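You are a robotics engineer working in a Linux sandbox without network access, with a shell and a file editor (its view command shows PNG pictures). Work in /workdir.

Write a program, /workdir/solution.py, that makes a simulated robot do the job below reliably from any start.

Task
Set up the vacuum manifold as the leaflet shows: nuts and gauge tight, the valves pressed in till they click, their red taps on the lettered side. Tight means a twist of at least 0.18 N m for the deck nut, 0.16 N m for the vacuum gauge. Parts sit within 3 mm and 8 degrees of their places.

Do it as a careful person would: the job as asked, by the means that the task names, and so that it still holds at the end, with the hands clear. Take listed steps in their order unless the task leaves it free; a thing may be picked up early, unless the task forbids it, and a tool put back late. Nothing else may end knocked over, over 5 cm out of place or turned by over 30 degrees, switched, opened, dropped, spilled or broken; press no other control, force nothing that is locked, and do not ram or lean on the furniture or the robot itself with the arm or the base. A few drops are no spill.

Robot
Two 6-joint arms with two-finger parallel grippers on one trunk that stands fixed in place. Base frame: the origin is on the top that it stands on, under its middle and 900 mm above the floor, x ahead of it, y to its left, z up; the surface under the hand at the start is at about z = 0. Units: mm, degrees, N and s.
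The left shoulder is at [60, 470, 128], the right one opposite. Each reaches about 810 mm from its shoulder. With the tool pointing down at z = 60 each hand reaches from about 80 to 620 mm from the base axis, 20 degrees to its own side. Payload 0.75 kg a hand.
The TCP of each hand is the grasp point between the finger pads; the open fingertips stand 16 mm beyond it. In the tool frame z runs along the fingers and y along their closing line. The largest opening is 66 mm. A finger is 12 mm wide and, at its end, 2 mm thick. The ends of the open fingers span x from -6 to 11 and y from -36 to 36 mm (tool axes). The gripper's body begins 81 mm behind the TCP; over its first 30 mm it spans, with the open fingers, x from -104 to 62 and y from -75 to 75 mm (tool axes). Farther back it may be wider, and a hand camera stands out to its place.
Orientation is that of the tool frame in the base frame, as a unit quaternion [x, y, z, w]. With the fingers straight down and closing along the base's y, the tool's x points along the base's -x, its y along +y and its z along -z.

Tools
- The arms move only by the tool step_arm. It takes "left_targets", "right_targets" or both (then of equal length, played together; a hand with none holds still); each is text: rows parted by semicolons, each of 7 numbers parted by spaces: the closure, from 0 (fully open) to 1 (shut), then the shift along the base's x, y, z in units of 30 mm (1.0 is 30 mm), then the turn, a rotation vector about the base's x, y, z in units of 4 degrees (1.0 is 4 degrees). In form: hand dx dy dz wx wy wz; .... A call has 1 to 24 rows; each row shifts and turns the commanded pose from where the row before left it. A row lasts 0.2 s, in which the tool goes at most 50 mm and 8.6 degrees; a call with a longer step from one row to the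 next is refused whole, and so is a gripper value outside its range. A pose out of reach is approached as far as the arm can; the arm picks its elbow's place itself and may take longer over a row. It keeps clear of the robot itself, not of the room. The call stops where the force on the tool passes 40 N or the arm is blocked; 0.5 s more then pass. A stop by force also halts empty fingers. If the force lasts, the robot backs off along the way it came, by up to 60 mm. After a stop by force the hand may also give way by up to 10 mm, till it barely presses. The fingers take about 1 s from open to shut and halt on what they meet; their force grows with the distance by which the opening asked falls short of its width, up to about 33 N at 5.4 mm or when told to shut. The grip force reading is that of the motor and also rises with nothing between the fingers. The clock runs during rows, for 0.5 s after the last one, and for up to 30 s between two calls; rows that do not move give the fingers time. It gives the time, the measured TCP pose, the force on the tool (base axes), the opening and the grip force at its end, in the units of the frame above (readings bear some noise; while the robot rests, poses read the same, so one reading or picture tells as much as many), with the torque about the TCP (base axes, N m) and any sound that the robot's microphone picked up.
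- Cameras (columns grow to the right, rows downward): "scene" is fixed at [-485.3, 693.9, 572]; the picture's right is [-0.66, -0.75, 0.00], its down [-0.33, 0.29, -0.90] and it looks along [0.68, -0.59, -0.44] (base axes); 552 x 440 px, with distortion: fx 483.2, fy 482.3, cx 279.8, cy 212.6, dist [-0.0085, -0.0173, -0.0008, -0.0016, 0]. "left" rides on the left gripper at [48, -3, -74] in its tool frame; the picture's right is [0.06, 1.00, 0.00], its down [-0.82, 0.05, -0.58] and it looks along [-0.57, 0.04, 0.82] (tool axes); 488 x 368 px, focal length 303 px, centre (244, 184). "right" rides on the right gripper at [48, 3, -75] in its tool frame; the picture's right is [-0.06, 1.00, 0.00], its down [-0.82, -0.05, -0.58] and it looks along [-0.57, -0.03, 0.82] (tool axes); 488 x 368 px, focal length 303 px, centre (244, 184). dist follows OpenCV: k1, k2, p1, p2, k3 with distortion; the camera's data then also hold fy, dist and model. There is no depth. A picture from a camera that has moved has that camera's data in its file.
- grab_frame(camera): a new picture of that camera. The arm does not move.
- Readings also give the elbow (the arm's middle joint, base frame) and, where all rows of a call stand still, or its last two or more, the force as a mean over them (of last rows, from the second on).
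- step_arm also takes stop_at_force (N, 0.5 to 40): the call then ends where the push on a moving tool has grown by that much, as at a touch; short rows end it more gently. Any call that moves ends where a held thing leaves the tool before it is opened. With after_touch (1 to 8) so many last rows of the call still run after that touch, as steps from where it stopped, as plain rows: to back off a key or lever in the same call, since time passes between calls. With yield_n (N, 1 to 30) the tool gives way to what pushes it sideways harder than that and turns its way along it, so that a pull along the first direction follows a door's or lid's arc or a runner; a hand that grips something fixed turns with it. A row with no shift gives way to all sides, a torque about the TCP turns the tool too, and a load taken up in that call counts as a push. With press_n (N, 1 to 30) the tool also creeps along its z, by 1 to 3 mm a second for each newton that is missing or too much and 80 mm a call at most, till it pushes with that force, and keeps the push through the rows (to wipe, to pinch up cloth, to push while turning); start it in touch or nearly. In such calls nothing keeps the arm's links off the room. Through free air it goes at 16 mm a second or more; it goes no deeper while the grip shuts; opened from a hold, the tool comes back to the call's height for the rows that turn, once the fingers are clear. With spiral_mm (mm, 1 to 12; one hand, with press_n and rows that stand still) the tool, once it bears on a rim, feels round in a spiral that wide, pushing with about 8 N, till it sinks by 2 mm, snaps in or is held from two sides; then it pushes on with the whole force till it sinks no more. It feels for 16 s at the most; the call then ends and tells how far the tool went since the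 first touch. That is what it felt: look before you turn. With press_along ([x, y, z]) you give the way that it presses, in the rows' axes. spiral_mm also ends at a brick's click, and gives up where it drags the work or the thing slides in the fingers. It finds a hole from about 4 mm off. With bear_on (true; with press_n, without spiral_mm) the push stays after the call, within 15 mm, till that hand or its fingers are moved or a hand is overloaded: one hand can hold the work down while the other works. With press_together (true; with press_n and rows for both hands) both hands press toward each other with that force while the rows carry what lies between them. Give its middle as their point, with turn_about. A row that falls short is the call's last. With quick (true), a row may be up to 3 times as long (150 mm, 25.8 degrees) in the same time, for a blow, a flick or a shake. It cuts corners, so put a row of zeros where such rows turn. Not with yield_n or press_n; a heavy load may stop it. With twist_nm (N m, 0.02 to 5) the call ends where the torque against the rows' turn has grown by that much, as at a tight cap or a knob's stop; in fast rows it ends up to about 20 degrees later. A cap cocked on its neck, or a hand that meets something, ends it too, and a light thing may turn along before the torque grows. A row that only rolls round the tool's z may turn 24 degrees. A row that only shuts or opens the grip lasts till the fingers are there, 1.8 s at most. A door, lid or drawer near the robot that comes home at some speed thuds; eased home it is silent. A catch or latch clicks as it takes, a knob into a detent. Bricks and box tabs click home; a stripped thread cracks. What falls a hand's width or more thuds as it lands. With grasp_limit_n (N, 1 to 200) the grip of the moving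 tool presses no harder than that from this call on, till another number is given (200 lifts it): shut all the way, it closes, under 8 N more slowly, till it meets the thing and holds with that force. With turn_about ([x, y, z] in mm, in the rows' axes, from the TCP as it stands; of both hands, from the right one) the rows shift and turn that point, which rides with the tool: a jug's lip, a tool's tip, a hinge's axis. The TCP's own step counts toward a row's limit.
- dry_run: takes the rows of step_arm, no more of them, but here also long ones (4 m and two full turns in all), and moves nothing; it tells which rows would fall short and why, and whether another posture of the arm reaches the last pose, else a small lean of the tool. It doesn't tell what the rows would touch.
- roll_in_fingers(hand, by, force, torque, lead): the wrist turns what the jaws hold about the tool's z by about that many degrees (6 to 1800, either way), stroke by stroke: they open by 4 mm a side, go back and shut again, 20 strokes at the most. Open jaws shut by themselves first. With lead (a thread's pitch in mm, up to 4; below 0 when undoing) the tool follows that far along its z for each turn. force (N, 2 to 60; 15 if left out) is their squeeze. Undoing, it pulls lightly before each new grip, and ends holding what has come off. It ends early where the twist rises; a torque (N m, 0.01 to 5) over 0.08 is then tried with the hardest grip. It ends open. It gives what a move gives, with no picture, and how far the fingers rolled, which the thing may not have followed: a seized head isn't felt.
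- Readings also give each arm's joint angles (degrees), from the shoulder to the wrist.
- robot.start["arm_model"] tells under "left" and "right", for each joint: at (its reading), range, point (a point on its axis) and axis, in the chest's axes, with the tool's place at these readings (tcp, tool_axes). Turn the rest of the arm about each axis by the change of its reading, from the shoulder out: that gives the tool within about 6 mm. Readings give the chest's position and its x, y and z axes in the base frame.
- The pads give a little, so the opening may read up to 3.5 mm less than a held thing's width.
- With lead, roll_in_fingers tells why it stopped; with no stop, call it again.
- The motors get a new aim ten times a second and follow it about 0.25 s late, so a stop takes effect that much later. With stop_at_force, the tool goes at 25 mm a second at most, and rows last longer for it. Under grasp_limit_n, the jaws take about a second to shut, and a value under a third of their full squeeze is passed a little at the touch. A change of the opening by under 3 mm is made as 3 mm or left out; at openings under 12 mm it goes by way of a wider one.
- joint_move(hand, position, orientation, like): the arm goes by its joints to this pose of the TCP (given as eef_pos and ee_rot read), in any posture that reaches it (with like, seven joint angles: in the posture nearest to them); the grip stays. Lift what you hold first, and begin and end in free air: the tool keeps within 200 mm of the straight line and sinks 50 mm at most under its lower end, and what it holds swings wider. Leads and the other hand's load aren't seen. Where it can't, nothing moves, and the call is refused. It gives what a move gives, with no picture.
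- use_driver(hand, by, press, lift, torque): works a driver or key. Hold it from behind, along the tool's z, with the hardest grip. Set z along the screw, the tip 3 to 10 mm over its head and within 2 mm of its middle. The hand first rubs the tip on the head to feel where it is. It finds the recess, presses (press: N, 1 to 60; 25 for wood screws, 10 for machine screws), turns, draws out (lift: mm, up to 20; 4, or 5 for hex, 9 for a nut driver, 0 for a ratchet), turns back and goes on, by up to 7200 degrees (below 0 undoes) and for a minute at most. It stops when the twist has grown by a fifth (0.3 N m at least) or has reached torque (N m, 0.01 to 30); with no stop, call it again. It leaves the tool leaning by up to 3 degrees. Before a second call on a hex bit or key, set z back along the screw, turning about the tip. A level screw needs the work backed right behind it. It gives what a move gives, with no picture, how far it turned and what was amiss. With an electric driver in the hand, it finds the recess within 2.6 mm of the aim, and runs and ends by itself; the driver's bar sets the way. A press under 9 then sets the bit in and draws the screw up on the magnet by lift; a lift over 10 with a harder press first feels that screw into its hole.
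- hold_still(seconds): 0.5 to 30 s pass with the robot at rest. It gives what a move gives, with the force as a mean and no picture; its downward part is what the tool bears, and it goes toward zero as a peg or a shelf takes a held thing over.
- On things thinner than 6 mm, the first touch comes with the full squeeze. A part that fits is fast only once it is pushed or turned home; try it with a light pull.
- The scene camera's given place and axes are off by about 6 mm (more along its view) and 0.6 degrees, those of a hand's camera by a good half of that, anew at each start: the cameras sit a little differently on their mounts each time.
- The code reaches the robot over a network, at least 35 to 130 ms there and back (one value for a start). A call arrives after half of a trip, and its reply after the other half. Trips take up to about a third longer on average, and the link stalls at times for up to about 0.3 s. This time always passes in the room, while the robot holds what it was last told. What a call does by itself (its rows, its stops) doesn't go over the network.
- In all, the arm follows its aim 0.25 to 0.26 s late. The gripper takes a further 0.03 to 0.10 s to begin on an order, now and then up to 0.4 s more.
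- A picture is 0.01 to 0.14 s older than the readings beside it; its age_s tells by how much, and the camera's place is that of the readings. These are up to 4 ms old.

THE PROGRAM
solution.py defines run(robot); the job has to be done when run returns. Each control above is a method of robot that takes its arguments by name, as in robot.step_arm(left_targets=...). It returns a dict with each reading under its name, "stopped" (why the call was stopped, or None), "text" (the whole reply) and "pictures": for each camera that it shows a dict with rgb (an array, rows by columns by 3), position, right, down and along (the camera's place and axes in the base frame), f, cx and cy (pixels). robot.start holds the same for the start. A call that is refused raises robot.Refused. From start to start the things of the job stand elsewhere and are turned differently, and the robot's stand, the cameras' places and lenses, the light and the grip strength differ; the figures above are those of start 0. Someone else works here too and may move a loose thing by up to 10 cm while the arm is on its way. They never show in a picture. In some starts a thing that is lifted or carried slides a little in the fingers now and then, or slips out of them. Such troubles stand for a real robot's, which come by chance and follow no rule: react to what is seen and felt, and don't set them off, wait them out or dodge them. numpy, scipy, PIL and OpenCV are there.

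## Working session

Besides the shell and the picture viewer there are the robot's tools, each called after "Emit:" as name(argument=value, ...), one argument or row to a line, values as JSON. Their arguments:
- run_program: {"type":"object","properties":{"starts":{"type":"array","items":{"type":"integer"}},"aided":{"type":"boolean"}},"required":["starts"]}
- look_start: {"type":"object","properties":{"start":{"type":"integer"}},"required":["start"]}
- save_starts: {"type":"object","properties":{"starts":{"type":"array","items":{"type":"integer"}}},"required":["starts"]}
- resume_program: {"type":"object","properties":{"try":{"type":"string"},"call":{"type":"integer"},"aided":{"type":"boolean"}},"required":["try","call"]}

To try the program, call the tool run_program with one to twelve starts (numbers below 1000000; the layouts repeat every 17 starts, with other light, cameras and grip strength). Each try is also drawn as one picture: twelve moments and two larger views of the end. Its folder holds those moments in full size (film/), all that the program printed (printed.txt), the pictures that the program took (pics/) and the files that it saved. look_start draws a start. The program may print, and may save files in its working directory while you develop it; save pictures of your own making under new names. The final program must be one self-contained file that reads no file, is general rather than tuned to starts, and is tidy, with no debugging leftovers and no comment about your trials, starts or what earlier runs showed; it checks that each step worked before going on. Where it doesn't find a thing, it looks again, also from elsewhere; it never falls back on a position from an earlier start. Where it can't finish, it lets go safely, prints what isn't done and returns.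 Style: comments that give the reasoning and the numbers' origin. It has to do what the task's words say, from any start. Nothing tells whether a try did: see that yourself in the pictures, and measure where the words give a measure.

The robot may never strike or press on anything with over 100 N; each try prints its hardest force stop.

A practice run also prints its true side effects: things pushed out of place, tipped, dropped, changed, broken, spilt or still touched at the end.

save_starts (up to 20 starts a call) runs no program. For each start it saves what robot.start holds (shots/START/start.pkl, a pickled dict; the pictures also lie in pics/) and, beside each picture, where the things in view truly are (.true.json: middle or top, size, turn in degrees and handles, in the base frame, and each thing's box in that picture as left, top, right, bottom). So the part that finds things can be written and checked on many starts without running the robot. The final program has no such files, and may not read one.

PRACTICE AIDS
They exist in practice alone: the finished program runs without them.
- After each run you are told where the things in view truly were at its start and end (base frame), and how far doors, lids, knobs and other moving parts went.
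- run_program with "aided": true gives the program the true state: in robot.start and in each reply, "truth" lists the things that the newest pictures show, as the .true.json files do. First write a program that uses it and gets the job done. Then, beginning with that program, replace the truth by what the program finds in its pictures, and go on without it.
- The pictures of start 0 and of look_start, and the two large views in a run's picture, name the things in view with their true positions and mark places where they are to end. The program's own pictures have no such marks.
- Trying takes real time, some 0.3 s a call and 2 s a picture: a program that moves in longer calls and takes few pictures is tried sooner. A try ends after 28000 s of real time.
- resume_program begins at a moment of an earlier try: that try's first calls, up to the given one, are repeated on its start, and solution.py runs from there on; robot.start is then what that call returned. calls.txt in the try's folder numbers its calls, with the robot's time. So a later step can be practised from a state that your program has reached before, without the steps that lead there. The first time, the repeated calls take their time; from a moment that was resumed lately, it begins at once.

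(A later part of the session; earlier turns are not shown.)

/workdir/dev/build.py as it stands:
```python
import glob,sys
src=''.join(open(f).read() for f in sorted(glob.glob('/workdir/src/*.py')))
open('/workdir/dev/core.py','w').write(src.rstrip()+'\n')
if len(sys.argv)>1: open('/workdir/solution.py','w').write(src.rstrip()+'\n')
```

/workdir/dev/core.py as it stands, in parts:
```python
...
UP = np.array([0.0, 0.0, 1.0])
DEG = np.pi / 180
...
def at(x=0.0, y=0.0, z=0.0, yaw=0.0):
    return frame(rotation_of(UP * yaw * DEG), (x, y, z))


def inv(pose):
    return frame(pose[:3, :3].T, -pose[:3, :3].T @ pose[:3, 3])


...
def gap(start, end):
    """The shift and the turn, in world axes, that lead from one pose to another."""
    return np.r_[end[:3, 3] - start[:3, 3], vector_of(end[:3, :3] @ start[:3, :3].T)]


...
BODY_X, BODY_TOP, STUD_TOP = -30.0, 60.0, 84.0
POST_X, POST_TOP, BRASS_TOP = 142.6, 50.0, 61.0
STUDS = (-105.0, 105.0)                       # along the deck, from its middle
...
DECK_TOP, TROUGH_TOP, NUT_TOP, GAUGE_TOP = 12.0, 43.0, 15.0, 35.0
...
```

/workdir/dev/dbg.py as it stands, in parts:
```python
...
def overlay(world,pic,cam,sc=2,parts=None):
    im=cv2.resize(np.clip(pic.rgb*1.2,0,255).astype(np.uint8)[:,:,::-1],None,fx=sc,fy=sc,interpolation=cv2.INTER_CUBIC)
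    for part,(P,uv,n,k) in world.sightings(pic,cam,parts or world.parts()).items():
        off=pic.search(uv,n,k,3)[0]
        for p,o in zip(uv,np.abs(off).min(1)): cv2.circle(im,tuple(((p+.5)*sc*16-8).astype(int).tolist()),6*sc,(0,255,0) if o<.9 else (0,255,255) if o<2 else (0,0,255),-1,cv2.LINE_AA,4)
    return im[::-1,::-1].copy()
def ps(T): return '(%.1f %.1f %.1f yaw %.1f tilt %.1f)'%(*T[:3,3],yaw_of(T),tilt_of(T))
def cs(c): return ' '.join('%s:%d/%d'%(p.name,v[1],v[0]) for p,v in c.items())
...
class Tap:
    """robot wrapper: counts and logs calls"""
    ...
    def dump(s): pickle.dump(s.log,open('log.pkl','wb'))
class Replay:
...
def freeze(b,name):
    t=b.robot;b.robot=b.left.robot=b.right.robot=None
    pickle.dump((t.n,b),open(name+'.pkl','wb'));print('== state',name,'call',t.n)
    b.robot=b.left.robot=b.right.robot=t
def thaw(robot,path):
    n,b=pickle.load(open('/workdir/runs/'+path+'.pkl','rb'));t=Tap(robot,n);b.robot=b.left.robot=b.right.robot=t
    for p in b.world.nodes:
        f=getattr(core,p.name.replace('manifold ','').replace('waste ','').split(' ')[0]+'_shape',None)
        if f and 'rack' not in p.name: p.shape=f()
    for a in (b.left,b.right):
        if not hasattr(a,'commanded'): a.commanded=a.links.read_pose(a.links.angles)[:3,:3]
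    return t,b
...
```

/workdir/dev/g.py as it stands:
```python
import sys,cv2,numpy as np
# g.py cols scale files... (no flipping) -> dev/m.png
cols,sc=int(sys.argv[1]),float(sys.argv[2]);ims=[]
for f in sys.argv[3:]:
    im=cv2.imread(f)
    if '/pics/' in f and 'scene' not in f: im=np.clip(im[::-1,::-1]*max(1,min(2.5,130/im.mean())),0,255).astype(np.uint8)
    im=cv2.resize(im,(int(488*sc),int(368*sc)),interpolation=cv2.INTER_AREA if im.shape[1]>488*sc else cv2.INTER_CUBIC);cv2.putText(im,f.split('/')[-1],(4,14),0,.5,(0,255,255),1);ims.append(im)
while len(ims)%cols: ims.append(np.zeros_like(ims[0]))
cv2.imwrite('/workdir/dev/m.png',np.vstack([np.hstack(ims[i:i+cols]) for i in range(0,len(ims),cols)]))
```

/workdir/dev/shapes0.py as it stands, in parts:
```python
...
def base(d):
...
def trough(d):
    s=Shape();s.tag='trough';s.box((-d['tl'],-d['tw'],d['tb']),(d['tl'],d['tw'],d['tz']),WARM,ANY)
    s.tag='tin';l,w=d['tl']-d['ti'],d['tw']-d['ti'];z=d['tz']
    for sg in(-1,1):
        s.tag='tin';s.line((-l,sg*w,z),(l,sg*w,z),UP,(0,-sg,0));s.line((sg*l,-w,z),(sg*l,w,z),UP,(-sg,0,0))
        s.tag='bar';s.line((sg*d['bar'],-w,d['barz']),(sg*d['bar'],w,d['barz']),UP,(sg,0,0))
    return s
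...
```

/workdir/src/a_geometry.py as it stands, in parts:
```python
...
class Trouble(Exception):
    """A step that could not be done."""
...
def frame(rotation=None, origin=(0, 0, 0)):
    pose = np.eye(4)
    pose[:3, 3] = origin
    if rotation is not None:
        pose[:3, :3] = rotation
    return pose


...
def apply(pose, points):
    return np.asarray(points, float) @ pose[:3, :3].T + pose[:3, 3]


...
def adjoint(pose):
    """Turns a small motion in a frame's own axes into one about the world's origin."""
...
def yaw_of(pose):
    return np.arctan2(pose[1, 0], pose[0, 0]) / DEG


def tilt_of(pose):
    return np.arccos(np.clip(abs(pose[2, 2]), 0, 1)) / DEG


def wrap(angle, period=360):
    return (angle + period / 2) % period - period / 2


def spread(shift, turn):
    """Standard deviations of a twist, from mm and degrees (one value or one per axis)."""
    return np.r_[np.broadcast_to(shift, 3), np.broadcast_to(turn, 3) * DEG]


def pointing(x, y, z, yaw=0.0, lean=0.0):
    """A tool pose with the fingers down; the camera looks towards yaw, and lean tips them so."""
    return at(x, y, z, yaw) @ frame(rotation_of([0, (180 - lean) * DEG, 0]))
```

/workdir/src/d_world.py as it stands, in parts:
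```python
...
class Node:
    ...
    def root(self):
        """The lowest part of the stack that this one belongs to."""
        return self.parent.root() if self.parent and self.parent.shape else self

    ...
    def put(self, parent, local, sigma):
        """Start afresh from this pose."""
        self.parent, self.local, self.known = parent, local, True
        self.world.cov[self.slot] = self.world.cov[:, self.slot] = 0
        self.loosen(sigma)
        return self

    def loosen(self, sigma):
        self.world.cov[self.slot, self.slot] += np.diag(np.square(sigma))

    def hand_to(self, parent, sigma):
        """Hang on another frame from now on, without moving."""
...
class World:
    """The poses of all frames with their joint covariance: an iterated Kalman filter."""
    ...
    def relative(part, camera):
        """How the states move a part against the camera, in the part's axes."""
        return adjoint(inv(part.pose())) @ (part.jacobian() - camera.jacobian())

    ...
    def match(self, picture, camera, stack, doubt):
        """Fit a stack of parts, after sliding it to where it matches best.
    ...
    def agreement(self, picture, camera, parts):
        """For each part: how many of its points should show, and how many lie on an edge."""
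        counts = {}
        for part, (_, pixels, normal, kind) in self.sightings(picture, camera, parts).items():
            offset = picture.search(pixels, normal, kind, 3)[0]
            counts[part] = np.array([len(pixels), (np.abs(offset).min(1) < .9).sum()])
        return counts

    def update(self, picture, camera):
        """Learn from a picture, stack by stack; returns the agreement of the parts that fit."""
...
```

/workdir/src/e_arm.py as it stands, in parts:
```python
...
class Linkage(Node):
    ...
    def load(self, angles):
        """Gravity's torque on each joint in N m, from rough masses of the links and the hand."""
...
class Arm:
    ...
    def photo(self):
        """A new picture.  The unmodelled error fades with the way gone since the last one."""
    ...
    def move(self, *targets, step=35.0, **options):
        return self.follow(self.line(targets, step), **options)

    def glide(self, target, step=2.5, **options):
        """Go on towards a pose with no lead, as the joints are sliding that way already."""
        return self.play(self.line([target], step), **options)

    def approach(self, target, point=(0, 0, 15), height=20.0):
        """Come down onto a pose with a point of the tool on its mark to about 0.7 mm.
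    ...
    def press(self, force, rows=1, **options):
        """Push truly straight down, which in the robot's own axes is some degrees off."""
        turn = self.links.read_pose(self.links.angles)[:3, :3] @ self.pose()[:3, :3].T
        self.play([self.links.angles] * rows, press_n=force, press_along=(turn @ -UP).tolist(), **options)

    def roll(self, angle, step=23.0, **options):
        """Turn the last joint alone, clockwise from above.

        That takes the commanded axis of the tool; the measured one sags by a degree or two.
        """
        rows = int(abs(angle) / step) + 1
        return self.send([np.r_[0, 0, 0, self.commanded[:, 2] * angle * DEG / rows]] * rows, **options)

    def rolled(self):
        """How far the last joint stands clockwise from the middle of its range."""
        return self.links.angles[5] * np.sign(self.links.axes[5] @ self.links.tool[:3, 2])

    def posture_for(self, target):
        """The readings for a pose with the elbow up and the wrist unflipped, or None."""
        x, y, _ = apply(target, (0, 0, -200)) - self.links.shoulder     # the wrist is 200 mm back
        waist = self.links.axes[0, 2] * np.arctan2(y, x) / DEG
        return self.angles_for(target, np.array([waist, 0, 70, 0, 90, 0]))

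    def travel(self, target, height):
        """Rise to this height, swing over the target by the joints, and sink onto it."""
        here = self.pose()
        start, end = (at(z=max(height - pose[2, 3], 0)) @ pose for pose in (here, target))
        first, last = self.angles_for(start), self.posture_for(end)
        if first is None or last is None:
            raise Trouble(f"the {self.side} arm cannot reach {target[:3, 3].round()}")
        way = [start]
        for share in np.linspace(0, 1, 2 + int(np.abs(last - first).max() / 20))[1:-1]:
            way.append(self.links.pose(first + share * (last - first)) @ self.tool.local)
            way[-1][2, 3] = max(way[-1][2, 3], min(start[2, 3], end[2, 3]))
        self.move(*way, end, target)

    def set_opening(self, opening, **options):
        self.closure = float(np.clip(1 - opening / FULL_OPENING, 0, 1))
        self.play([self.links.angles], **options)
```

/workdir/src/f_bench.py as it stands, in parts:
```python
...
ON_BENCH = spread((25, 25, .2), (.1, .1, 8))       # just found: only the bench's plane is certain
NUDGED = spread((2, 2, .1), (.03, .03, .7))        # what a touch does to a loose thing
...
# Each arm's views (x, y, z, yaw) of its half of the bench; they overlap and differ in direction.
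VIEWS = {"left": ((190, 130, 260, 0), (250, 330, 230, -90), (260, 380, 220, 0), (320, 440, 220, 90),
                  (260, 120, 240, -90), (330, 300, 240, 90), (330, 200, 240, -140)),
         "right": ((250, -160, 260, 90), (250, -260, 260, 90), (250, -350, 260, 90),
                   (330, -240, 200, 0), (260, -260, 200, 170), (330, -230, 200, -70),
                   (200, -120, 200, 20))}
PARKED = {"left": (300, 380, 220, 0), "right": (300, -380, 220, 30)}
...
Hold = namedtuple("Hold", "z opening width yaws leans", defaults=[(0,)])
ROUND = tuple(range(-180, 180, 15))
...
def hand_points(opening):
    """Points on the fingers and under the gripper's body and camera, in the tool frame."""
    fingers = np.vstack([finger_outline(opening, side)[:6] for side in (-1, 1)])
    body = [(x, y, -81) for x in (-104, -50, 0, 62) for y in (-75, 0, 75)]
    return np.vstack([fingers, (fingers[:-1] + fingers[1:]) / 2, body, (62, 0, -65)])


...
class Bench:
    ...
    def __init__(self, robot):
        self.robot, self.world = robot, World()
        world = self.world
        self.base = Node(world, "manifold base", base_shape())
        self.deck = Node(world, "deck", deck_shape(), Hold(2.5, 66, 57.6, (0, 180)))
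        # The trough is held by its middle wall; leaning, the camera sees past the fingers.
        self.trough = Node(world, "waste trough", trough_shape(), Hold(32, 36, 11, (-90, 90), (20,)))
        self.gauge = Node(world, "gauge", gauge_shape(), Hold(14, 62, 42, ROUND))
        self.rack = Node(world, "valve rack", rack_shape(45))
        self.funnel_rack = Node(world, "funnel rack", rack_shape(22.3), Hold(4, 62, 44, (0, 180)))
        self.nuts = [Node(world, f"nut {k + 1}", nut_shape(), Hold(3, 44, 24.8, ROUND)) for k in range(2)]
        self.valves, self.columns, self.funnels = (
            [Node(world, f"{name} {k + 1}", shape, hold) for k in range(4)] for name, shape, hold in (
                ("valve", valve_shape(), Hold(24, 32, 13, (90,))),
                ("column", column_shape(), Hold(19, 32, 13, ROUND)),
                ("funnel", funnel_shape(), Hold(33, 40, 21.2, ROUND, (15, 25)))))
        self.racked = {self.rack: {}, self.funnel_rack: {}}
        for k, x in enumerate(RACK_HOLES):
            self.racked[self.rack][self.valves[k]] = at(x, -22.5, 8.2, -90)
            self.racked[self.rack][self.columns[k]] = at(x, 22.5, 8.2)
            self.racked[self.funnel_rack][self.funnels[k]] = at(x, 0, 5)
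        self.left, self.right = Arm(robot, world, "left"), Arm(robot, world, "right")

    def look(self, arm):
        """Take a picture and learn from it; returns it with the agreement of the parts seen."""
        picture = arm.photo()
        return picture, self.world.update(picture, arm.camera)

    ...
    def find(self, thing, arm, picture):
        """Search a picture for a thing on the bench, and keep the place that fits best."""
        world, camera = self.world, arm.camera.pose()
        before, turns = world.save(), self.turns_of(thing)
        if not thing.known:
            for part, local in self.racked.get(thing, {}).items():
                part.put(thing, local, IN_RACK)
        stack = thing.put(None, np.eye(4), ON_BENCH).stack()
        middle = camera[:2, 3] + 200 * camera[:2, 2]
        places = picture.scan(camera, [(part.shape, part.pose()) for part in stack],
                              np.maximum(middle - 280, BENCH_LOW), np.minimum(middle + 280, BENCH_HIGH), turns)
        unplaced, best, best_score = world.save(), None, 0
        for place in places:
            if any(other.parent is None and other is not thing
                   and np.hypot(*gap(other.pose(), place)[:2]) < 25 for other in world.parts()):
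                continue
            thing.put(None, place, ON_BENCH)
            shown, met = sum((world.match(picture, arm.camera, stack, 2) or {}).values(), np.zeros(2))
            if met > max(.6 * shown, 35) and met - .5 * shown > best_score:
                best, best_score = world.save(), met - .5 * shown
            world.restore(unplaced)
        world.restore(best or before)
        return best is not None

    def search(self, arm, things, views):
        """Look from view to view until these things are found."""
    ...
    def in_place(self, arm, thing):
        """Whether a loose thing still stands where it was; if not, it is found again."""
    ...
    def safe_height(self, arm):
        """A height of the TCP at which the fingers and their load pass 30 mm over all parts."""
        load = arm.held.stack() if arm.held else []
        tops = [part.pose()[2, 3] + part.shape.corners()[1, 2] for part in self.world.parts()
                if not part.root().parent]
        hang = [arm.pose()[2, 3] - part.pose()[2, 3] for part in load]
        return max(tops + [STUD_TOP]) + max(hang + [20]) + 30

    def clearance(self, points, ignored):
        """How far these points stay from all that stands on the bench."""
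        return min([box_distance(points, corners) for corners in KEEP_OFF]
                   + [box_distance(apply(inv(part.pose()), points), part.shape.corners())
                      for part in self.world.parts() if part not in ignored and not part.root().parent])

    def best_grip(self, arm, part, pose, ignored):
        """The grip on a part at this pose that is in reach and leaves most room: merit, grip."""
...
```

```bash
cd /workdir; python - <<'E'
p='src/d_world.py';s=open(p).read()
s=s.replace('''    def loosen(self, sigma):
        self.world.cov[self.slot, self.slot] += np.diag(np.square(sigma))
''','''    def loosen(self, sigma, about=np.eye(4)):
        """Allow for a motion of this size in the axes of a frame, which is given in this one."""
        motion = adjoint(about) * sigma
        self.world.cov[self.slot, self.slot] += motion @ motion.T
''')
open(p,'w').write(s)
p='src/e_arm.py';s=open(p).read()
old=s[s.index("    def travel(self"):s.index("    def set_opening")]
new='''    def raised(self, pose, height):
        """A pose lifted to this height, and drawn towards the shoulder as far as that takes."""
        inward = (self.links.shoulder - pose[:3, 3]) * (1, 1, 0)
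        for share in np.arange(0, .3, .03):
            lifted = frame(None, UP * max(height - pose[2, 3], 0) + share * inward) @ pose
            if self.posture_for(lifted) is not None:
                return lifted
        raise Trouble(f"the {self.side} arm cannot reach {pose[:3, 3].round()}")

    def travel(self, target, height):
        """Rise to this height, swing over the target by the joints, and sink onto it."""
        start, end = self.raised(self.pose(), height), self.raised(target, height)
        first, last = self.posture_for(start), self.posture_for(end)
        way = [start]
        for share in np.linspace(0, 1, 2 + int(np.abs(last - first).max() / 20))[1:-1]:
            between = self.links.pose(first + share * (last - first)) @ self.tool.local
            way.append(self.raised(between, min(start[2, 3], end[2, 3])))
        self.move(*way, end, target)

'''
s=s.replace(old,new)
open(p,'w').write(s)
p='src/f_bench.py';s=open(p).read()
s=s.replace('''((190, 130, 260, 0), (250, 330, 230, -90), (260, 380, 220, 0), (320, 440, 220, 90),
                  (260, 120, 240, -90), (330, 300, 240, 90), (330, 200, 240, -140))''','''((250, 330, 230, -90), (260, 380, 220, 0), (320, 440, 220, 90), (330, 300, 240, 90),
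                  (140, 140, 210, 0), (260, 200, 240, -90), (330, 200, 240, -140))''')
s=s.replace('''        unplaced, best''','''        if thing is self.base:                # its body looks the same from both ends
            places += [place @ at(2 * BODY_X, yaw=180) for place in places]
        unplaced, best''')
s=s.replace('Hold(33, 40, 21.2','Hold(33, 35, 21.2')
open(p,'w').write(s)
E
cat > src/g_hands.py <<'E'
# ---------------------------------------------------------------------------- handling things

PADS = at(2.4, 0, 8)                          # the middle of the grip, in the tool frame
SHIFTED = spread((1, .4, 1), (1, 3, 1))       # between flat pads a part mainly rocks and slides


def heading(pose):
    """Where a tool's camera looks."""
    return wrap(yaw_of(pose) + 180)


class Hands(Bench):
    """Picking up, setting down and fitting."""

    def park(self, arm):
        arm.travel(pointing(*PARKED[arm.side]), self.safe_height(arm))

    def check_hold(self, arm):
        """Look how the part sits in the fingers now."""
        part, picture = arm.held, arm.photo()
        for scale in (1, 3):
            part.loosen(SHIFTED * scale, inv(part.local) @ PADS)
            if self.world.match(picture, arm.camera, part.stack(), 4 * scale):
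                return picture
        raise Trouble(f"the {part.name} does not show in the fingers")

    def pick(self, arm, part):
        hold = part.hold
        for _ in range(6):
            grip = self.best_grip(arm, part, part.pose(), part.stack() or [part])[1]
            if grip is None:
                raise Trouble(f"the {part.name} is out of the {arm.side} arm's reach")
            arm.travel(at(z=75) @ part.pose() @ grip, self.safe_height(arm))
            arm.set_opening(hold.opening, grasp_limit_n=200)
            if not self.in_place(arm, part.root()):
                continue
            arm.move(at(z=30) @ part.pose() @ grip)
            if not self.in_place(arm, part.root()):
                continue
            arm.approach(at(z=9) @ part.pose() @ grip)
            arm.glide(at(z=-1) @ part.pose() @ grip, stop_at_force=12)
            arm.set_opening(0)
            if abs(arm.opening - hold.width) < 3:
                part.hand_to(arm.tool, spread(.8, .5))
                arm.held = part
                return
            arm.set_opening(hold.opening)
            arm.move(at(z=50) @ arm.pose(), step=15)
        raise Trouble(f"cannot get hold of the {part.name}")

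    def lift(self, arm, height=40):
        arm.move(at(z=height) @ arm.pose(), step=12)
        self.check_hold(arm)

    def release(self, arm, parent):
        """Open the fingers, and draw them off upwards."""
        part, arm.held = arm.held, None
        part.hand_to(parent, spread(1, 2))
        arm.set_opening(min(part.hold.width + 13, part.hold.opening))
        arm.move(at(z=45) @ arm.pose(), step=12)

    def lower(self, arm, place, force):
        """Sink until the held part bears on something; returns its height over this place.

        The joints' friction can pass for a touch, so it goes on as long as it gets any lower.
        """
        part, height = arm.held, np.inf
        for _ in range(4):
            below = at(z=-9) @ place @ inv(part.local)
            if height < np.inf:
                below = at(z=-9 - height) @ arm.pose()
            arm.glide(below, stop_at_force=force)
            height, before = gap(place, part.pose())[2], height
            if height < 2.5 or height > before - 1:
                break
        return height

    def set_down(self, arm, spot):
        """Carry the held thing to a spot on the bench; just over the bench if that way is free."""
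        thing = arm.held
        self.lift(arm, 10)
        above = at(z=10) @ spot @ inv(thing.local)
        way = gap(arm.pose(), above)
        points = np.vstack([hand_points(arm.opening), apply(thing.local, thing.shape.rows[::4, :3])])
        if min(self.clearance(apply(frame(None, share * way[:3]) @ arm.pose(), points), [])
               for share in np.linspace(0, 1, 12)) > 10 + np.linalg.norm(way[3:]) * 150:
            arm.move(above, step=15)
        else:
            arm.travel(above, self.safe_height(arm))
        self.check_hold(arm)
        self.lower(arm, spot, 6)
        self.release(arm, None)
        thing.put(None, at(*thing.pose()[:2, 3], 0, yaw_of(thing.pose())), ON_BENCH / 3)
        self.in_place(arm, thing)

    def pass_left(self, thing):
        """The right hand moves a thing to a free spot where the left hand can take from it."""
        self.park(self.left)
        self.pick(self.right, thing)
        stack, offers = thing.stack(), []
        yaw = yaw_of(thing.pose())
        yaw -= wrap(yaw, 180) if thing.hold.yaws is not ROUND else 0
        for x in range(110, 400, 20):
            for y in range(-160, 50, 10):
                spot = at(x, y, 0, yaw)
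                room = self.clearance(apply(spot, thing.shape.rows[::4, :3]), stack)
                far = max(np.hypot(*(arm.links.shoulder[:2] - (x, y))) for arm in (self.left, self.right))
                if room > 15:
                    offers.append((far - 2 * min(room, 35), x, y))
        for _, x, y in sorted(offers)[:60]:
            spot = at(x, y, 0, yaw)
            tool = spot @ inv(thing.local)
            if self.clearance(apply(tool, hand_points(thing.hold.opening)), stack) > 12 \
                    and self.right.posture_for(at(z=60) @ tool) is not None \
                    and all(self.best_grip(self.left, part, spot @ inv(thing.pose()) @ part.pose(), stack)[0] > 8
                            for part in (stack[1:] or stack)):
                self.set_down(self.right, spot)
                return self.park(self.right)
        raise Trouble(f"there is no free spot to pass the {thing.name} to the left hand")

    def take(self, arm, part):
        """Get a part into this hand, with the other's help if it is too far off."""
        if arm is self.left and self.best_grip(arm, part, part.pose(), part.root().stack())[0] < 0:
            self.pass_left(part.root())
        self.pick(arm, part)
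        self.lift(arm)

    def fit(self, arm, support, seat, depth, facing, aside=(0, 0)):
        """Put the held part into its seat, which is given in the supporting part's frame.

        It enters by depth; facing is where the camera is to look, in the base's axes.
        Returns the seat, turned to suit the grip as far as the part's symmetry allows.
        """
        part = arm.held
        turn = yaw_of(self.base.pose()) + facing - heading(support.pose() @ seat @ inv(part.local))
        if part.hold.yaws is not ROUND:
            turn -= wrap(turn, 360 / len(part.hold.yaws))
        seat = seat @ at(yaw=turn)

        def place():
            """Upright, whatever the lean of the part below."""
            pose = support.pose() @ seat
            return at(*pose[:3, 3], yaw_of(pose))

        def tool(height, shift=(0, 0)):
            return frame(None, self.base.pose()[:3, :3] @ (*shift, height)) @ place() @ inv(part.local)

        for _ in range(6):
            arm.travel(tool(depth + 45, aside), self.safe_height(arm))
            self.check_hold(arm)
            if not self.in_place(arm, self.base):
                continue
            arm.move(tool(depth + 20))
            self.world.update(self.check_hold(arm), arm.camera)
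            arm.approach(tool(depth + 1), part.local[:3, 3])
            height = self.lower(arm, place(), 6)
            if height > depth - 3:
                arm.press(10, 2, spiral_mm=3)
                height = gap(place(), part.pose())[2]
            if height < depth - 3:
                return seat
            self.lift(arm)
        raise Trouble(f"the {part.name} does not go into its place")

    def seated(self, arm, part, seat):
        """Look whether a part that was let go sits where it should."""
        part.put(part.parent, seat, spread((.7, .7, 3), (2, 2, 5)))
        self.base.loosen(NUDGED)
        shown, met = self.look(arm)[1].get(part, (1, 0))
        miss = gap(seat, part.local)
        return met > .35 * shown and np.linalg.norm(miss[:3]) < 2 and np.linalg.norm(miss[3:]) < 6 * DEG

    def screw(self, arm, part, seat, tips):
        """Run a nut or the gauge down its thread, stroke by stroke, and tighten it.

        Off the wrist's axis a gripped part would drag the base round, so each grip is aimed anew.
        """
        def regrip(rolled, force):
            arm.set_opening(part.hold.width + 14)
            arm.roll(rolled - arm.rolled())
            part.loosen(spread((.05, .05, 1), .01))
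            self.in_place(arm, self.base)
            grip = pointing(*apply(self.base.pose() @ seat, UP * tips), heading(arm.pose())) @ at(-.5, 0, -17)
            if np.abs(gap(arm.pose() @ at(z=15), grip @ at(z=15)) / spread((1.2, 1.2, 3), 1.5)).max() > 1:
                arm.approach(grip)
            arm.set_opening(0, grasp_limit_n=force)

        arm.held = None
        part.put(self.base, at(z=6) @ seat, spread((.1, .1, 2), .1))
        for _ in range(14):
            regrip(-160, 18)
            if arm.roll(320, 7, twist_nm=.12):
                continue
            regrip(-100, 200)
            if not arm.roll(57, 2.5, twist_nm=.25):
                arm.set_opening(part.hold.width + 14)
                return arm.move(at(z=45) @ arm.pose(), step=12)
        raise Trouble(f"the {part.name} does not get tight")


E
cat > src/h_job.py <<'E'
# ---------------------------------------------------------------------------- the job

class Job(Hands):
    """The leaflet's steps."""

    def survey(self):
        self.search(self.right, [self.trough, self.funnel_rack, self.gauge, *self.nuts], VIEWS["right"])
        self.park(self.right)
        self.search(self.left, [self.base, self.deck, self.rack], VIEWS["left"])

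    def lay(self, part, seat, depth, facing, aside):
        self.take(self.left, part)
        seat = self.fit(self.left, self.base, seat, depth, facing, aside)
        self.release(self.left, self.base)
        if not self.seated(self.left, part, seat):
            raise Trouble(f"the {part.name} does not sit right")

    def fasten(self, arm, part, seat, depth, facing, aside, tips):
        self.park(self.right if arm is self.left else self.left)
        self.take(arm, part)
        self.fit(arm, self.base, at(z=6) @ seat, depth, facing, aside)
        self.screw(arm, part, seat, tips)
        if not self.seated(arm, part, seat):
            raise Trouble(f"the {part.name} does not sit right")

    def plug(self, part, support, seat, depth, facing):
        arm = self.left
        self.take(arm, part)
        seat = self.fit(arm, support, seat, depth, facing)
        arm.press(28, 10)
        self.release(arm, support)
        if not self.seated(arm, part, seat):
            raise Trouble(f"the {part.name} does not sit right")

    def steps(self):
        deck_top = BODY_TOP + DECK_TOP
        steps = [("survey", self.survey),
                 ("trough", lambda: self.lay(self.trough, at(BODY_X, 0, 14), 46, 90, (0, 0))),
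                 ("deck", lambda: self.lay(self.deck, at(BODY_X, 0, BODY_TOP), 24, 0, (-40, 55)))]
        for nut, x in zip(self.nuts, STUDS):
            steps.append((nut.name, lambda nut=nut, x=x: self.fasten(
                self.left, nut, at(BODY_X + x, 0, deck_top), 6, 90, (0, -20), 6)))
        steps.append(("gauge", lambda: self.fasten(self.right, self.gauge, at(POST_X, 0, POST_TOP), 5, 180, (45, 0), 16)))
        return steps
E
cat >> dev/dbg.py <<'E'

# ---- instrumentation for the whole job
def short(t): return (t or '').replace('the force on the tool','F').replace(' (left hand)','').replace(' (right hand)','')[:70]
def instrument(level=1):
    if getattr(core,'_instr',0): return
    core._instr=1
    def wrap_(cls,name,after=None,before=None):
        f=getattr(cls,name)
        def g(self,*a,**k):
            if before: before(self,*a,**k)
            r=f(self,*a,**k)
            if after: after(self,r,*a,**k)
            return r
        setattr(cls,name,g)
    def head(arm): return '%d t%.0f %s'%(arm.robot.n,arm.reply['time'],arm.side[0])
    def save(b,pic,arm,tag=''): cv2.imwrite(f'o{b.robot.n:04d}{tag}.jpg',overlay(b.world,pic,arm.camera))
    def a_look(b,r,arm):
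        save(b,r[0],arm);print(head(arm),'look',cs(r[1]).replace('manifold ','').replace('waste ',''))
    wrap_(core.Bench,'look',a_look)
    def a_find(b,r,th,arm,pic):
        if r: save(b,pic,arm,'f')
        print(head(arm),'find',th.name,ps(th.pose()) if r else 'NO')
    wrap_(core.Bench,'find',a_find)
    def a_hold(b,pic,arm):
        p=arm.held;c=b.world.agreement(pic,arm.camera,[p]);save(b,pic,arm,'h')
        print(head(arm),'hold',cs(c),'in tool',p.local[:3,3],'tilt %.1f'%tilt_of(p.local),'w',arm.opening)
    wrap_(core.Hands,'check_hold',a_hold)
    def a_send(arm,r,steps,**o):
        q=arm.reply;snd=[l for l in q['text'].split('\n') if not l.startswith(('left_','right_','time','chest','truth','stopped'))]
        if q['stopped'] or any(k in o for k in('press_n','twist_nm','stop_at_force')) or q.get('sound'):
            print(head(arm),' '.join(f'{k[:6]}={v}' for k,v in o.items() if k!='press_along'),'tips',apply(arm.pose(),(0,0,17)),'F',np.array(q[arm.side+'_wrist_force']),'Tz',q[arm.side+'_wrist_torque'][2],'j6 %.0f'%arm.rolled(),'w',arm.opening,short(q['stopped']),' | '.join(snd)[:160])
    wrap_(core.Arm,'send',a_send)
    def a_lower(b,r,arm,place,force): print(head(arm),'lower -> height %.1f'%r,'miss',gap(place,arm.held.pose())[:2])
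    wrap_(core.Hands,'lower',a_lower)
    def a_appr(arm,r,target,point=(0,0,15),**k): print(head(arm),'approach miss',gap(target@at(*point),arm.pose()@at(*point))/spread(1,1))
    wrap_(core.Arm,'approach',a_appr)
    wrap_(core.Hands,'pick',lambda b,r,arm,p:print(head(arm),'PICKED',p.name,'w',arm.opening,'heading %.0f'%heading(arm.pose()),'lean %.0f'%tilt_of(arm.pose())))
    wrap_(core.Hands,'seated',lambda b,r,arm,p,seat:print(head(arm),'SEATED' if r else 'NOT SEATED',p.name,gap(seat,p.local)/spread(1,1),'base',ps(b.base.pose())))
    wrap_(core.Hands,'set_down',before=lambda b,arm,spot:print(head(arm),'set down at',ps(spot)))
def drive(robot,state=None,first=None,last=None):
    instrument()
    if state: t,b=thaw(robot,state)
    else: t=Tap(robot);b=Job(t)
    steps=b.steps();names=[n for n,_ in steps]
    try:
        for name,step in steps[names.index(first) if first else 0:names.index(last)+1 if last else None]:
            print('=====',name);step();freeze(b,name.replace(' ',''))
    finally: t.dump()
    return t,b
E
python dev/build.py; cat > solution.py <<'E'
import sys; sys.path.insert(0,'/workdir/dev')
from dbg import *
def run(robot): drive(robot)
E
python -c "import sys;sys.path.insert(0,'dev');import dbg;dbg.instrument()"
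```

```text
(no output)
```

Emit:
run_program(
  starts=[0],
)

```text
start 0: the program crashed; ended at 121 s after 59 calls; force stops 0; side effects: none; picture: runs/024_start0/film.png
truly, at the start (base frame, mm): manifold base middle [272.0, 159.0, 42.0], turned -104.0 degrees; waste trough middle [259.0, -90.0, 22.0], turned 28.0 degrees; manifold deck middle [290.0, 379.0, 6.0], turned -1.0 degrees; spin column middle [211.0, 528.0, 26.0], turned -97.0 degrees; column funnel middle [152.0, -205.0, 34.0], turned -92.0 degrees; spin column middle [255.0, 522.0, 26.0], turned -97.0 degrees; column funnel middle [197.0, -206.0, 34.0], turned -92.0 degrees; spin column middle [300.0, 517.0, 26.0], turned -97.0 degrees; column funnel middle [242.0, -207.0, 34.0], turned -92.0 degrees; spin column middle [345.0, 512.0, 26.0], turned -97.0 degrees; column funnel middle [287.0, -209.0, 34.0], turned -92.0 degrees; deck nut middle [96.0, -242.0, 8.0], turned -82.0 degrees; deck nut middle [226.0, -322.0, 8.0], turned -101.0 degrees; vacuum gauge middle [342.0, -308.0, 18.0], turned -58.0 degrees; luer valve middle [202.0, 483.0, 29.0], turned -97.0 degrees; luer valve middle [247.0, 478.0, 29.0], turned -97.0 degrees
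truly, at the end (base frame, mm): manifold base middle [272.0, 159.0, 42.0], turned -104.0 degrees; waste trough middle [278.0, 187.0, 67.0], turned 76.0 degrees; manifold deck middle [290.0, 379.0, 6.0], turned -1.0 degrees; spin column middle [211.0, 528.0, 26.0], turned -97.0 degrees; column funnel middle [152.0, -205.0, 34.0], turned -92.0 degrees; spin column middle [255.0, 522.0, 26.0], turned -97.0 degrees; column funnel middle [197.0, -206.0, 34.0], turned -92.0 degrees; spin column middle [300.0, 517.0, 26.0], turned -97.0 degrees; column funnel middle [242.0, -207.0, 34.0], turned -92.0 degrees; spin column middle [345.0, 512.0, 26.0], turned -97.0 degrees; column funnel middle [287.0, -209.0, 34.0], turned -92.0 degrees; deck nut middle [96.0, -242.0, 8.0], turned -82.0 degrees; deck nut middle [226.0, -322.0, 8.0], turned -101.0 degrees; vacuum gauge middle [342.0, -308.0, 18.0], turned -58.0 degrees; luer valve middle [202.0, 483.0, 29.0], turned -97.0 degrees; luer valve middle [247.0, 478.0, 29.0], turned -97.0 degrees
/100
34 t81 l look trough:384/456 funnel rack:79/79 funnel 2:7/8 funnel 4:71/101 gauge:79/89
39 t88 l approach miss [ 0.23 -1.88  3.84 -0.72 -0.16 -0.06]
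40 t90 l stop_a=12 tips [263.82 -94.    30.04] F [ 1.3 -1.6  3.9] Tz 0.06 j6 -11 w 36.0  left joints allow a turn about the tool's z of: [180.0, -160.0]
41 t91 l PICKED waste trough w 11.0 heading -62 lean 20
43 t93 l hold waste trough:205/240 in tool [12.94 -0.05 43.56] tilt 19.9 w 11.0
45 t97 l hold waste trough:183/239 in tool [12.89 -0.13 43.35] tilt 19.6 w 11.0
46 t97 l look trough:188/239 base:112/118 deck:29/31
48 t99 l hold waste trough:194/238 in tool [13.04 -0.06 43.12] tilt 19.7 w 11.0
53 t106 l approach miss [ 1.04 -0.04  0.15 -0.09 -0.12  0.05]
54 t108 l stop_a=6 tips [289.18 186.46  89.03] F [ 0.3  1.5 -0.2] Tz -0.09 j6 -56 w 11.0 stopped in row 3: F changed by as much as was asked; the commanded pos left joints allow a turn about the tool's z of: [230.0, -120.0]
55 t109 l stop_a=6 tips [288.99 186.59  88.91] F [ 0.5  1.2 -1.1] Tz -0.07 j6 -56 w 11.0 stopped in row 3: F changed by as much as was asked; the commanded pos left joints allow a turn about the tool's z of: [230.0, -120.0]
55 t109 l lower -> height 45.9 miss [0.92 0.26]
56 t118 l press_=10 spiral=3 tips [283.91 186.48  82.44] F [ 0.2 -1.6  4.5] Tz 0.0 j6 -59 w 11.2 stopped in row 2: it sank and bears again, or is held from two sides;  left joints allow a turn about the tool's z of: [230.0, -110.0] | the left tool went since the first touch: [-5.4, 0.4, -6.2]
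59 t121 l look deck:50/54
59 t121 l NOT SEATED waste trough [0. 0. 0. 0. 0. 0.] base (277.7 158.1 0.1 yaw -104.2 tilt 0.1)
Traceback (most recent call last):
  File "solution.py", line 3, in run
    def run(robot): drive(robot)
                    ~~~~~^^^^^^^
  File "/workdir/dev/dbg.py", line 112, in drive
    print('=====',name);step();freeze(b,name.replace(' ',''))
                        ~~~~^^
  File "/workdir/dev/core.py", line 1362, in <lambda>
    ("trough", lambda: self.lay(self.trough, at(BODY_X, 0, 14), 46, 90, (0, 0))),
                       ~~~~~~~~^^^^^^^^^^^^^^^^^^^^^^^^^^^^^^^^^^^^^^^^^^^^^^^^
  File "/workdir/dev/core.py", line 1340, in lay
    raise Trouble(f"the {part.name} does not sit right")
core.Trouble: the waste trough does not sit right
```

```bash
cd /workdir; head -32 runs/024_start0/printed.txt | cut -c1-200; python dev/g.py 2 1.4 runs/024_start0/o0046.jpg runs/024_start0/o0048h.jpg runs/024_start0/o0059.jpg runs/024_start0/o0034.jpg
```

```text
===== survey
2 t4 r look 
2 t4 r find waste trough (265.9 -93.1 0.0 yaw 25.0 tilt 0.0)
2 t4 r find funnel rack NO
2 t4 r find gauge NO
2 t4 r find nut 1 NO
2 t4 r find nut 2 NO
4 t8 r look trough:365/396
4 t8 r find funnel rack (221.1 -210.7 -0.0 yaw -3.0 tilt 0.0)
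4 t8 r find gauge NO
4 t8 r find nut 1 (96.6 -243.3 -0.0 yaw -0.0 tilt 0.0)
4 t8 r find nut 2 NO
6 t11 r look funnel rack:106/106 funnel 1:46/79 funnel 2:57/83 funnel 3:49/79 funnel 4:61/83 trough:321/346
6 t11 r find gauge (345.0 -311.2 0.0 yaw 0.5 tilt 0.0)
6 t11 r find nut 2 (229.6 -323.3 0.0 yaw 0.0 tilt 0.0)
9 t20 l look 
9 t20 l find manifold base (272.5 162.8 0.0 yaw -104.6 tilt 0.0)
9 t20 l find deck NO
9 t20 l find valve rack NO
11 t27 l look base:422/456
11 t27 l find deck (296.0 379.7 0.1 yaw -2.0 tilt 0.0)
11 t27 l find valve rack NO
13 t34 l look deck:83/83
13 t34 l find valve rack (281.3 497.5 0.0 yaw -6.8 tilt 0.0)
== state survey call 13
===== trough
17 t44 l look 
17 t44 l find waste trough NO
19 t50 l look base:662/746 trough:251/280 funnel rack:73/73 funnel 1:50/56 funnel 2:45/49 funnel 3:42/50 funnel 4:41/45 deck:114/114 nut 1:23/31
19 t50 l find waste trough NO
21 t55 l look valve rack:134/134 valve 2:83/92 valve 3:71/84 valve 4:29/30 column 1:36/37 column 2:69/71 column 3:59/63 column 4:52/54 base:428/470 deck:321/321
21 t55 l find waste trough NO
```

View /workdir/dev/m.png

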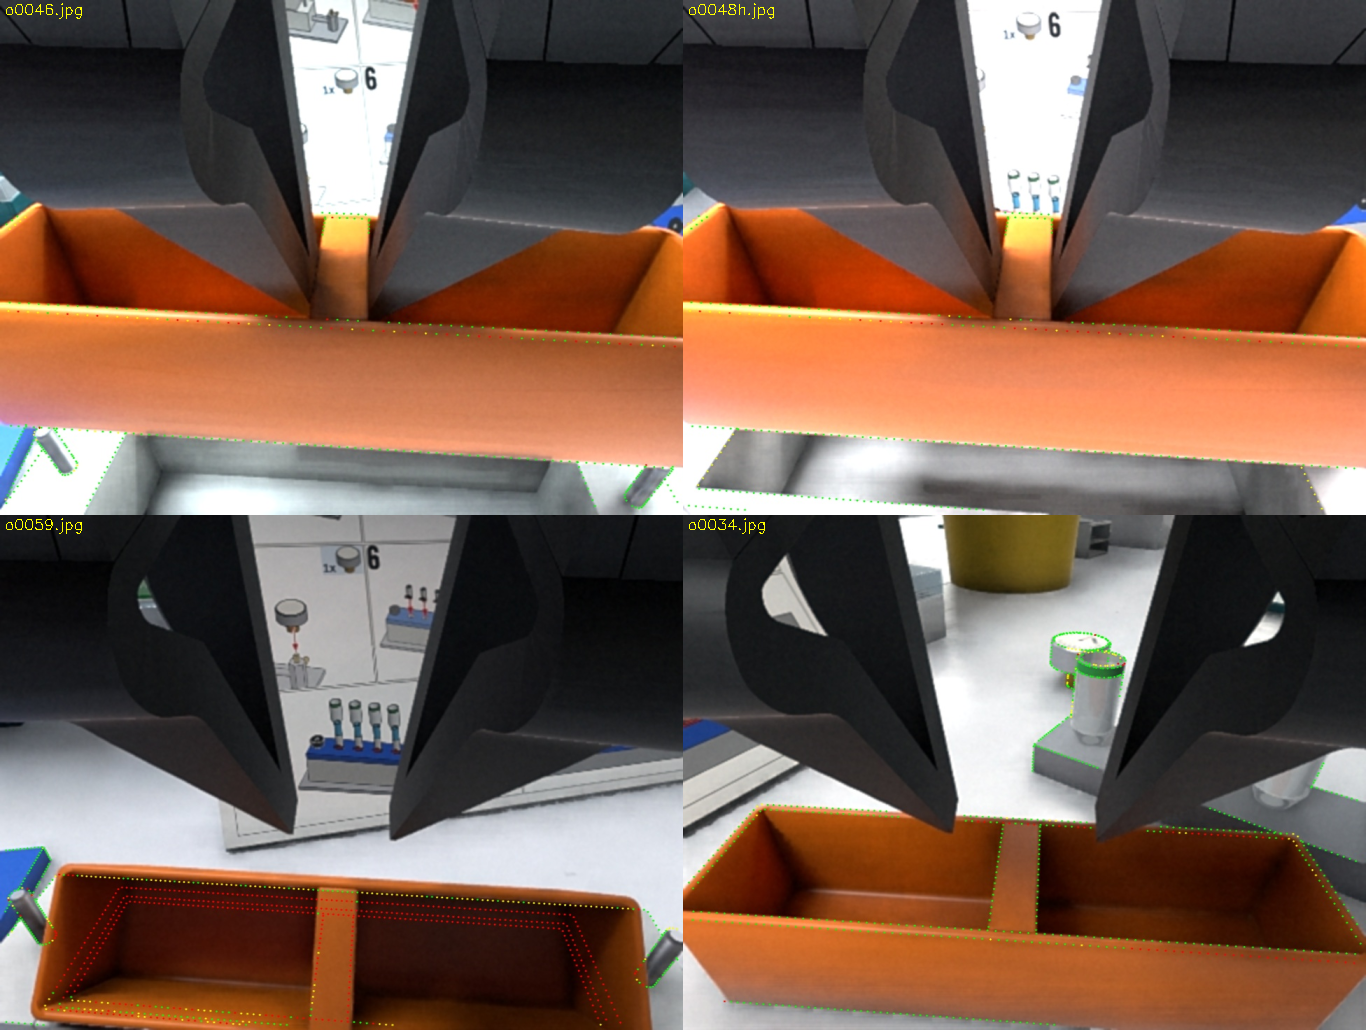

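```bash
cd /workdir; sed -n 33,40p runs/024_start0/printed.txt | cut -c1-200; python - <<'E'
import cv2
im=cv2.imread('runs/024_start0/film.png');print(im.shape)
h=im.shape[0];cv2.imwrite('dev/m.png',im[int(h*.55):])
E
grep -n "press_n" -A0 runs/024_start0/calls.txt | head; python - <<'E'
import pickle
L=pickle.load(open('/workdir/runs/024_start0/log.pkl','rb'))
for k in (54,56,57,58): print(k,L[k][1],'\n',L[k][2]['stopped'],L[k][2]['left_eef_pos'],L[k][2]['left_gripper_width'],L[k][2]['time']) if k!=58 else print(L[k][2]['left_eef_pos'],L[k][2]['time'])
E
```

```text
23 t60 l look valve rack:189/190 valve 1:69/79 valve 2:61/70 valve 3:75/85 valve 4:66/74 column 1:29/33 column 3:46/57 column 4:51/57 deck:73/73
23 t60 l find waste trough NO
25 t63 l look deck:422/428 valve rack:99/99 valve 2:32/35 valve 3:61/67 valve 4:55/68 column 2:46/46 column 3:44/45 column 4:48/51 base:207/211
25 t63 l find waste trough NO
27 t68 l look base:337/361 deck:178/191 trough:59/72
27 t68 l find waste trough NO
29 t74 l look base:637/687 trough:293/330 funnel rack:78/78 funnel 1:52/59 funnel 2:52/58 funnel 3:49/57 funnel 4:52/59 gauge:64/71 nut 2:25/30
29 t74 l find waste trough (263.3 -91.6 -0.0 yaw 28.2 tilt 0.0)
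(1000, 1280, 3)
54 {'left_targets': '1.00000 -0.00174 -0.00112 -0.08104 -0.00032 0.00169 -0.00540;1.00000 -0.00179 -0.00113 -0.08112 -0.00021 0.00204 -0.00543;1.00000 -0.00179 -0.00114 -0.08112 -0.00023 0.00205 -0.00540;1.00000 -0.00179 -0.00116 -0.08111 -0.00026 0.00206 -0.00538;1.00000 -0.00180 -0.00117 -0.08111 -0.00029 0.00207 -0.00536;1.00000 -0.00180 -0.00119 -0.08111 -0.00032 0.00208 -0.00534;1.00000 -0.00180 -0.00120 -0.08111 -0.00035 0.00210 -0.00532;1.00000 -0.00180 -0.00122 -0.08111 -0.00037 0.00210 -0.00529;1.00000 -0.00180 -0.00123 -0.08111 -0.00040 0.00211 -0.00527;1.00000 -0.00180 -0.00124 -0.08110 -0.00043 0.00212 -0.00525;1.00000 -0.00179 -0.00126 -0.08110 -0.00046 0.00213 -0.00522;1.00000 -0.00179 -0.00127 -0.08110 -0.00048 0.00213 -0.00520;1.00000 -0.00179 -0.00129 -0.08110 -0.00051 0.00214 -0.00517;1.00000 -0.00179 -0.00130 -0.08110 -0.00054 0.00214 -0.00514;1.00000 -0.00178 -0.00132 -0.08109 -0.00056 0.00214 -0.00511;1.00000 -0.00178 -0.00133 -0.08109 -0.00059 0.00214 -0.00509;1.00000 -0.00178 -0.00135 -0.08109 -0.00062 0.00214 -0.00506;1.00000 -0.00177 -0.00136 -0.08109 -0.00065 0.00214 -0.00503;1.00000 -0.00176 -0.00137 -0.08108 -0.00067 0.00214 -0.00500;1.00000 -0.00176 -0.00139 -0.08108 -0.00070 0.00213 -0.00497;1.00000 -0.00175 -0.00140 -0.08108 -0.00073 0.00213 -0.00493;1.00000 -0.00174 -0.00141 -0.08108 -0.00075 0.00212 -0.00490;1.00000 -0.00173 -0.00143 -0.08108 -0.00078 0.00211 -0.00487', 'stop_at_force': 6} 
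 stopped in row 3 (left hand): the force on the tool changed by as much as was asked; the commanded pose now lies on the row's line, as far along as the tool got [285.9, 192.9, 104.4] 11.0 107.5
56 {'left_targets': '1.00000 0.00000 0.00000 0.00000 0.00000 0.00000 0.00000;1.00000 0.00000 0.00000 0.00000 0.00000 0.00000 0.00000', 'press_n': 10, 'press_along': [0.027326417315057583, 0.05472997063922075, -0.9981271949158331], 'spiral_mm': 3} 
 stopped in row 2 (left hand): it sank and bears again, or is held from two sides; the commanded pose is now the measured one [280.8, 192.5, 98.1] 11.2 118.4
57 {'left_targets': '0.63636 0.00000 0.00000 0.00000 0.00000 0.00000 0.00000'} 
 None [280.8, 192.5, 98.3] 24.2 119.4
[281.2, 191.4, 142.4] 121.2
```

View /workdir/dev/m.png

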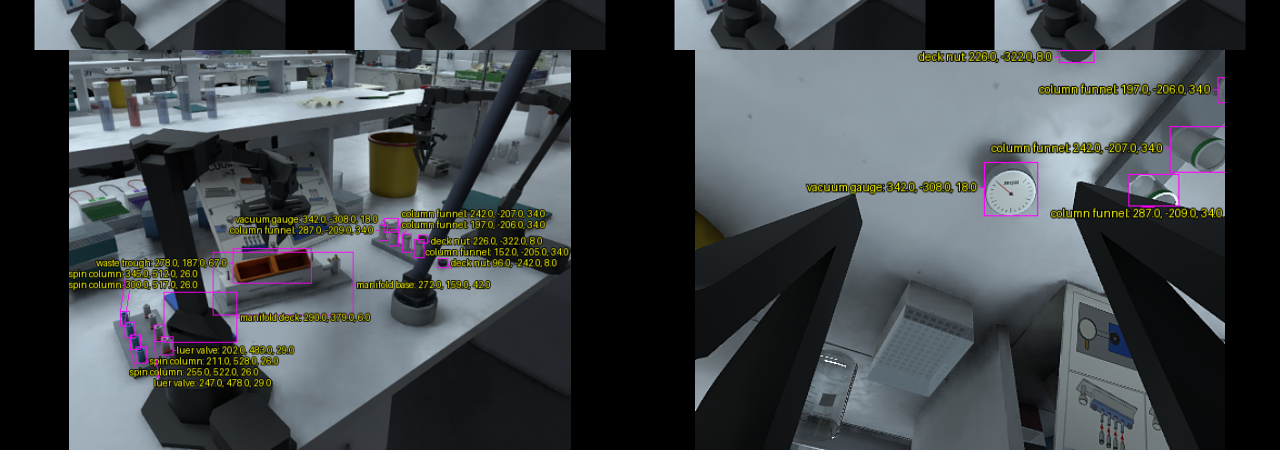

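```bash
cd /workdir; cat >> dev/dbg.py <<'E'
def rel(b,part,other):
    J=World.relative(part,other);return np.sqrt(np.diag(J@b.world.cov@J.T))/spread(1,1)
E
mkdir -p /tmp/w; cd /tmp/w; cat > r.py <<'E'
import sys; sys.path.insert(0,'/workdir/dev')
from dbg import *
rp=Replay('/workdir/runs/024_start0/log.pkl');b=Job(rp)
up=World.update
def u(self,pic,cam):
    c=up(self,pic,cam)
    if rp.n>=29: print(rp.n,cs(c)[:60],'\n    base',ps(b.base.pose()),'trough',ps(b.trough.pose()),'rel sigma',rel(b,b.trough,b.base),'base-tool',rel(b,b.base,b.left.tool)[:3],'tr-tool',rel(b,b.trough,b.left.tool))
    if rp.n in(46,48):
        cv2.imwrite(f'/workdir/dev/m{(rp.n-46)//2}.png',overlay(b.world,pic,cam,3)[350:])
    return c
World.update=u
try:
    for n,s in b.steps(): s()
except Exception as e: print(e)
E
python r.py; cd /workdir; python -c "
import cv2,numpy as np
cv2.imwrite('dev/m.png',np.vstack([cv2.imread('dev/m0.png'),cv2.imread('dev/m1.png')]))"
```

```text
29 manifold base:637/687 waste trough:293/330 funnel rack:78/78 
    base (276.7 157.7 0.0 yaw -104.1 tilt 0.1) trough (263.6 -92.0 -0.1 yaw 27.9 tilt 0.0) rel sigma [0.38 0.43 0.37 0.11 0.11 0.22] base-tool [0.45 0.39 0.39] tr-tool [0.79 0.64 0.56 0.14 0.14 0.25]
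32 waste trough:418/470 funnel rack:101/101 funnel 2:52/86 funn 
    base (276.9 157.8 0.1 yaw -104.1 tilt 0.2) trough (263.0 -91.6 -0.1 yaw 28.1 tilt 0.0) rel sigma [0.52 0.56 0.37 0.11 0.11 0.19] base-tool [0.62 1.1  0.68] tr-tool [0.25 0.29 0.25 0.13 0.13 0.18]
34 waste trough:384/456 funnel rack:79/79 funnel 2:7/8 funnel 4 
    base (277.0 157.8 0.1 yaw -104.1 tilt 0.2) trough (262.8 -91.4 -0.1 yaw 28.1 tilt 0.1) rel sigma [0.52 0.6  0.37 0.1  0.11 0.19] base-tool [0.64 1.11 0.65] tr-tool [0.23 0.25 0.24 0.11 0.11 0.17]
46 waste trough:188/239 manifold base:112/118 deck:29/31 
    base (277.4 158.1 0.1 yaw -104.2 tilt 0.1) trough (284.8 187.1 118.3 yaw 75.9 tilt 1.5) rel sigma [0.37 0.3  0.25 0.23 0.18 0.17] base-tool [0.3  0.41 0.3 ] tr-tool [0.2  0.21 0.24 0.13 0.14 0.17]
48 waste trough:194/238 manifold base:66/68 
    base (277.6 158.1 0.1 yaw -104.1 tilt 0.2) trough (284.6 185.3 86.2 yaw 75.8 tilt 1.1) rel sigma [0.34 0.27 0.3  0.23 0.2  0.16] base-tool [0.3  0.4  0.34] tr-tool [0.2  0.21 0.24 0.13 0.14 0.17]
59 deck:50/54 
    base (277.7 158.1 0.1 yaw -104.2 tilt 0.1) trough (285.1 187.2 14.0 yaw 75.8 tilt 0.1) rel sigma [0.7 0.7 3.  2.  2.  5. ] base-tool [2.03 2.05 0.39] tr-tool [2.15 2.19 3.02 2.01 2.01 5.05]
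the waste trough does not sit right
```

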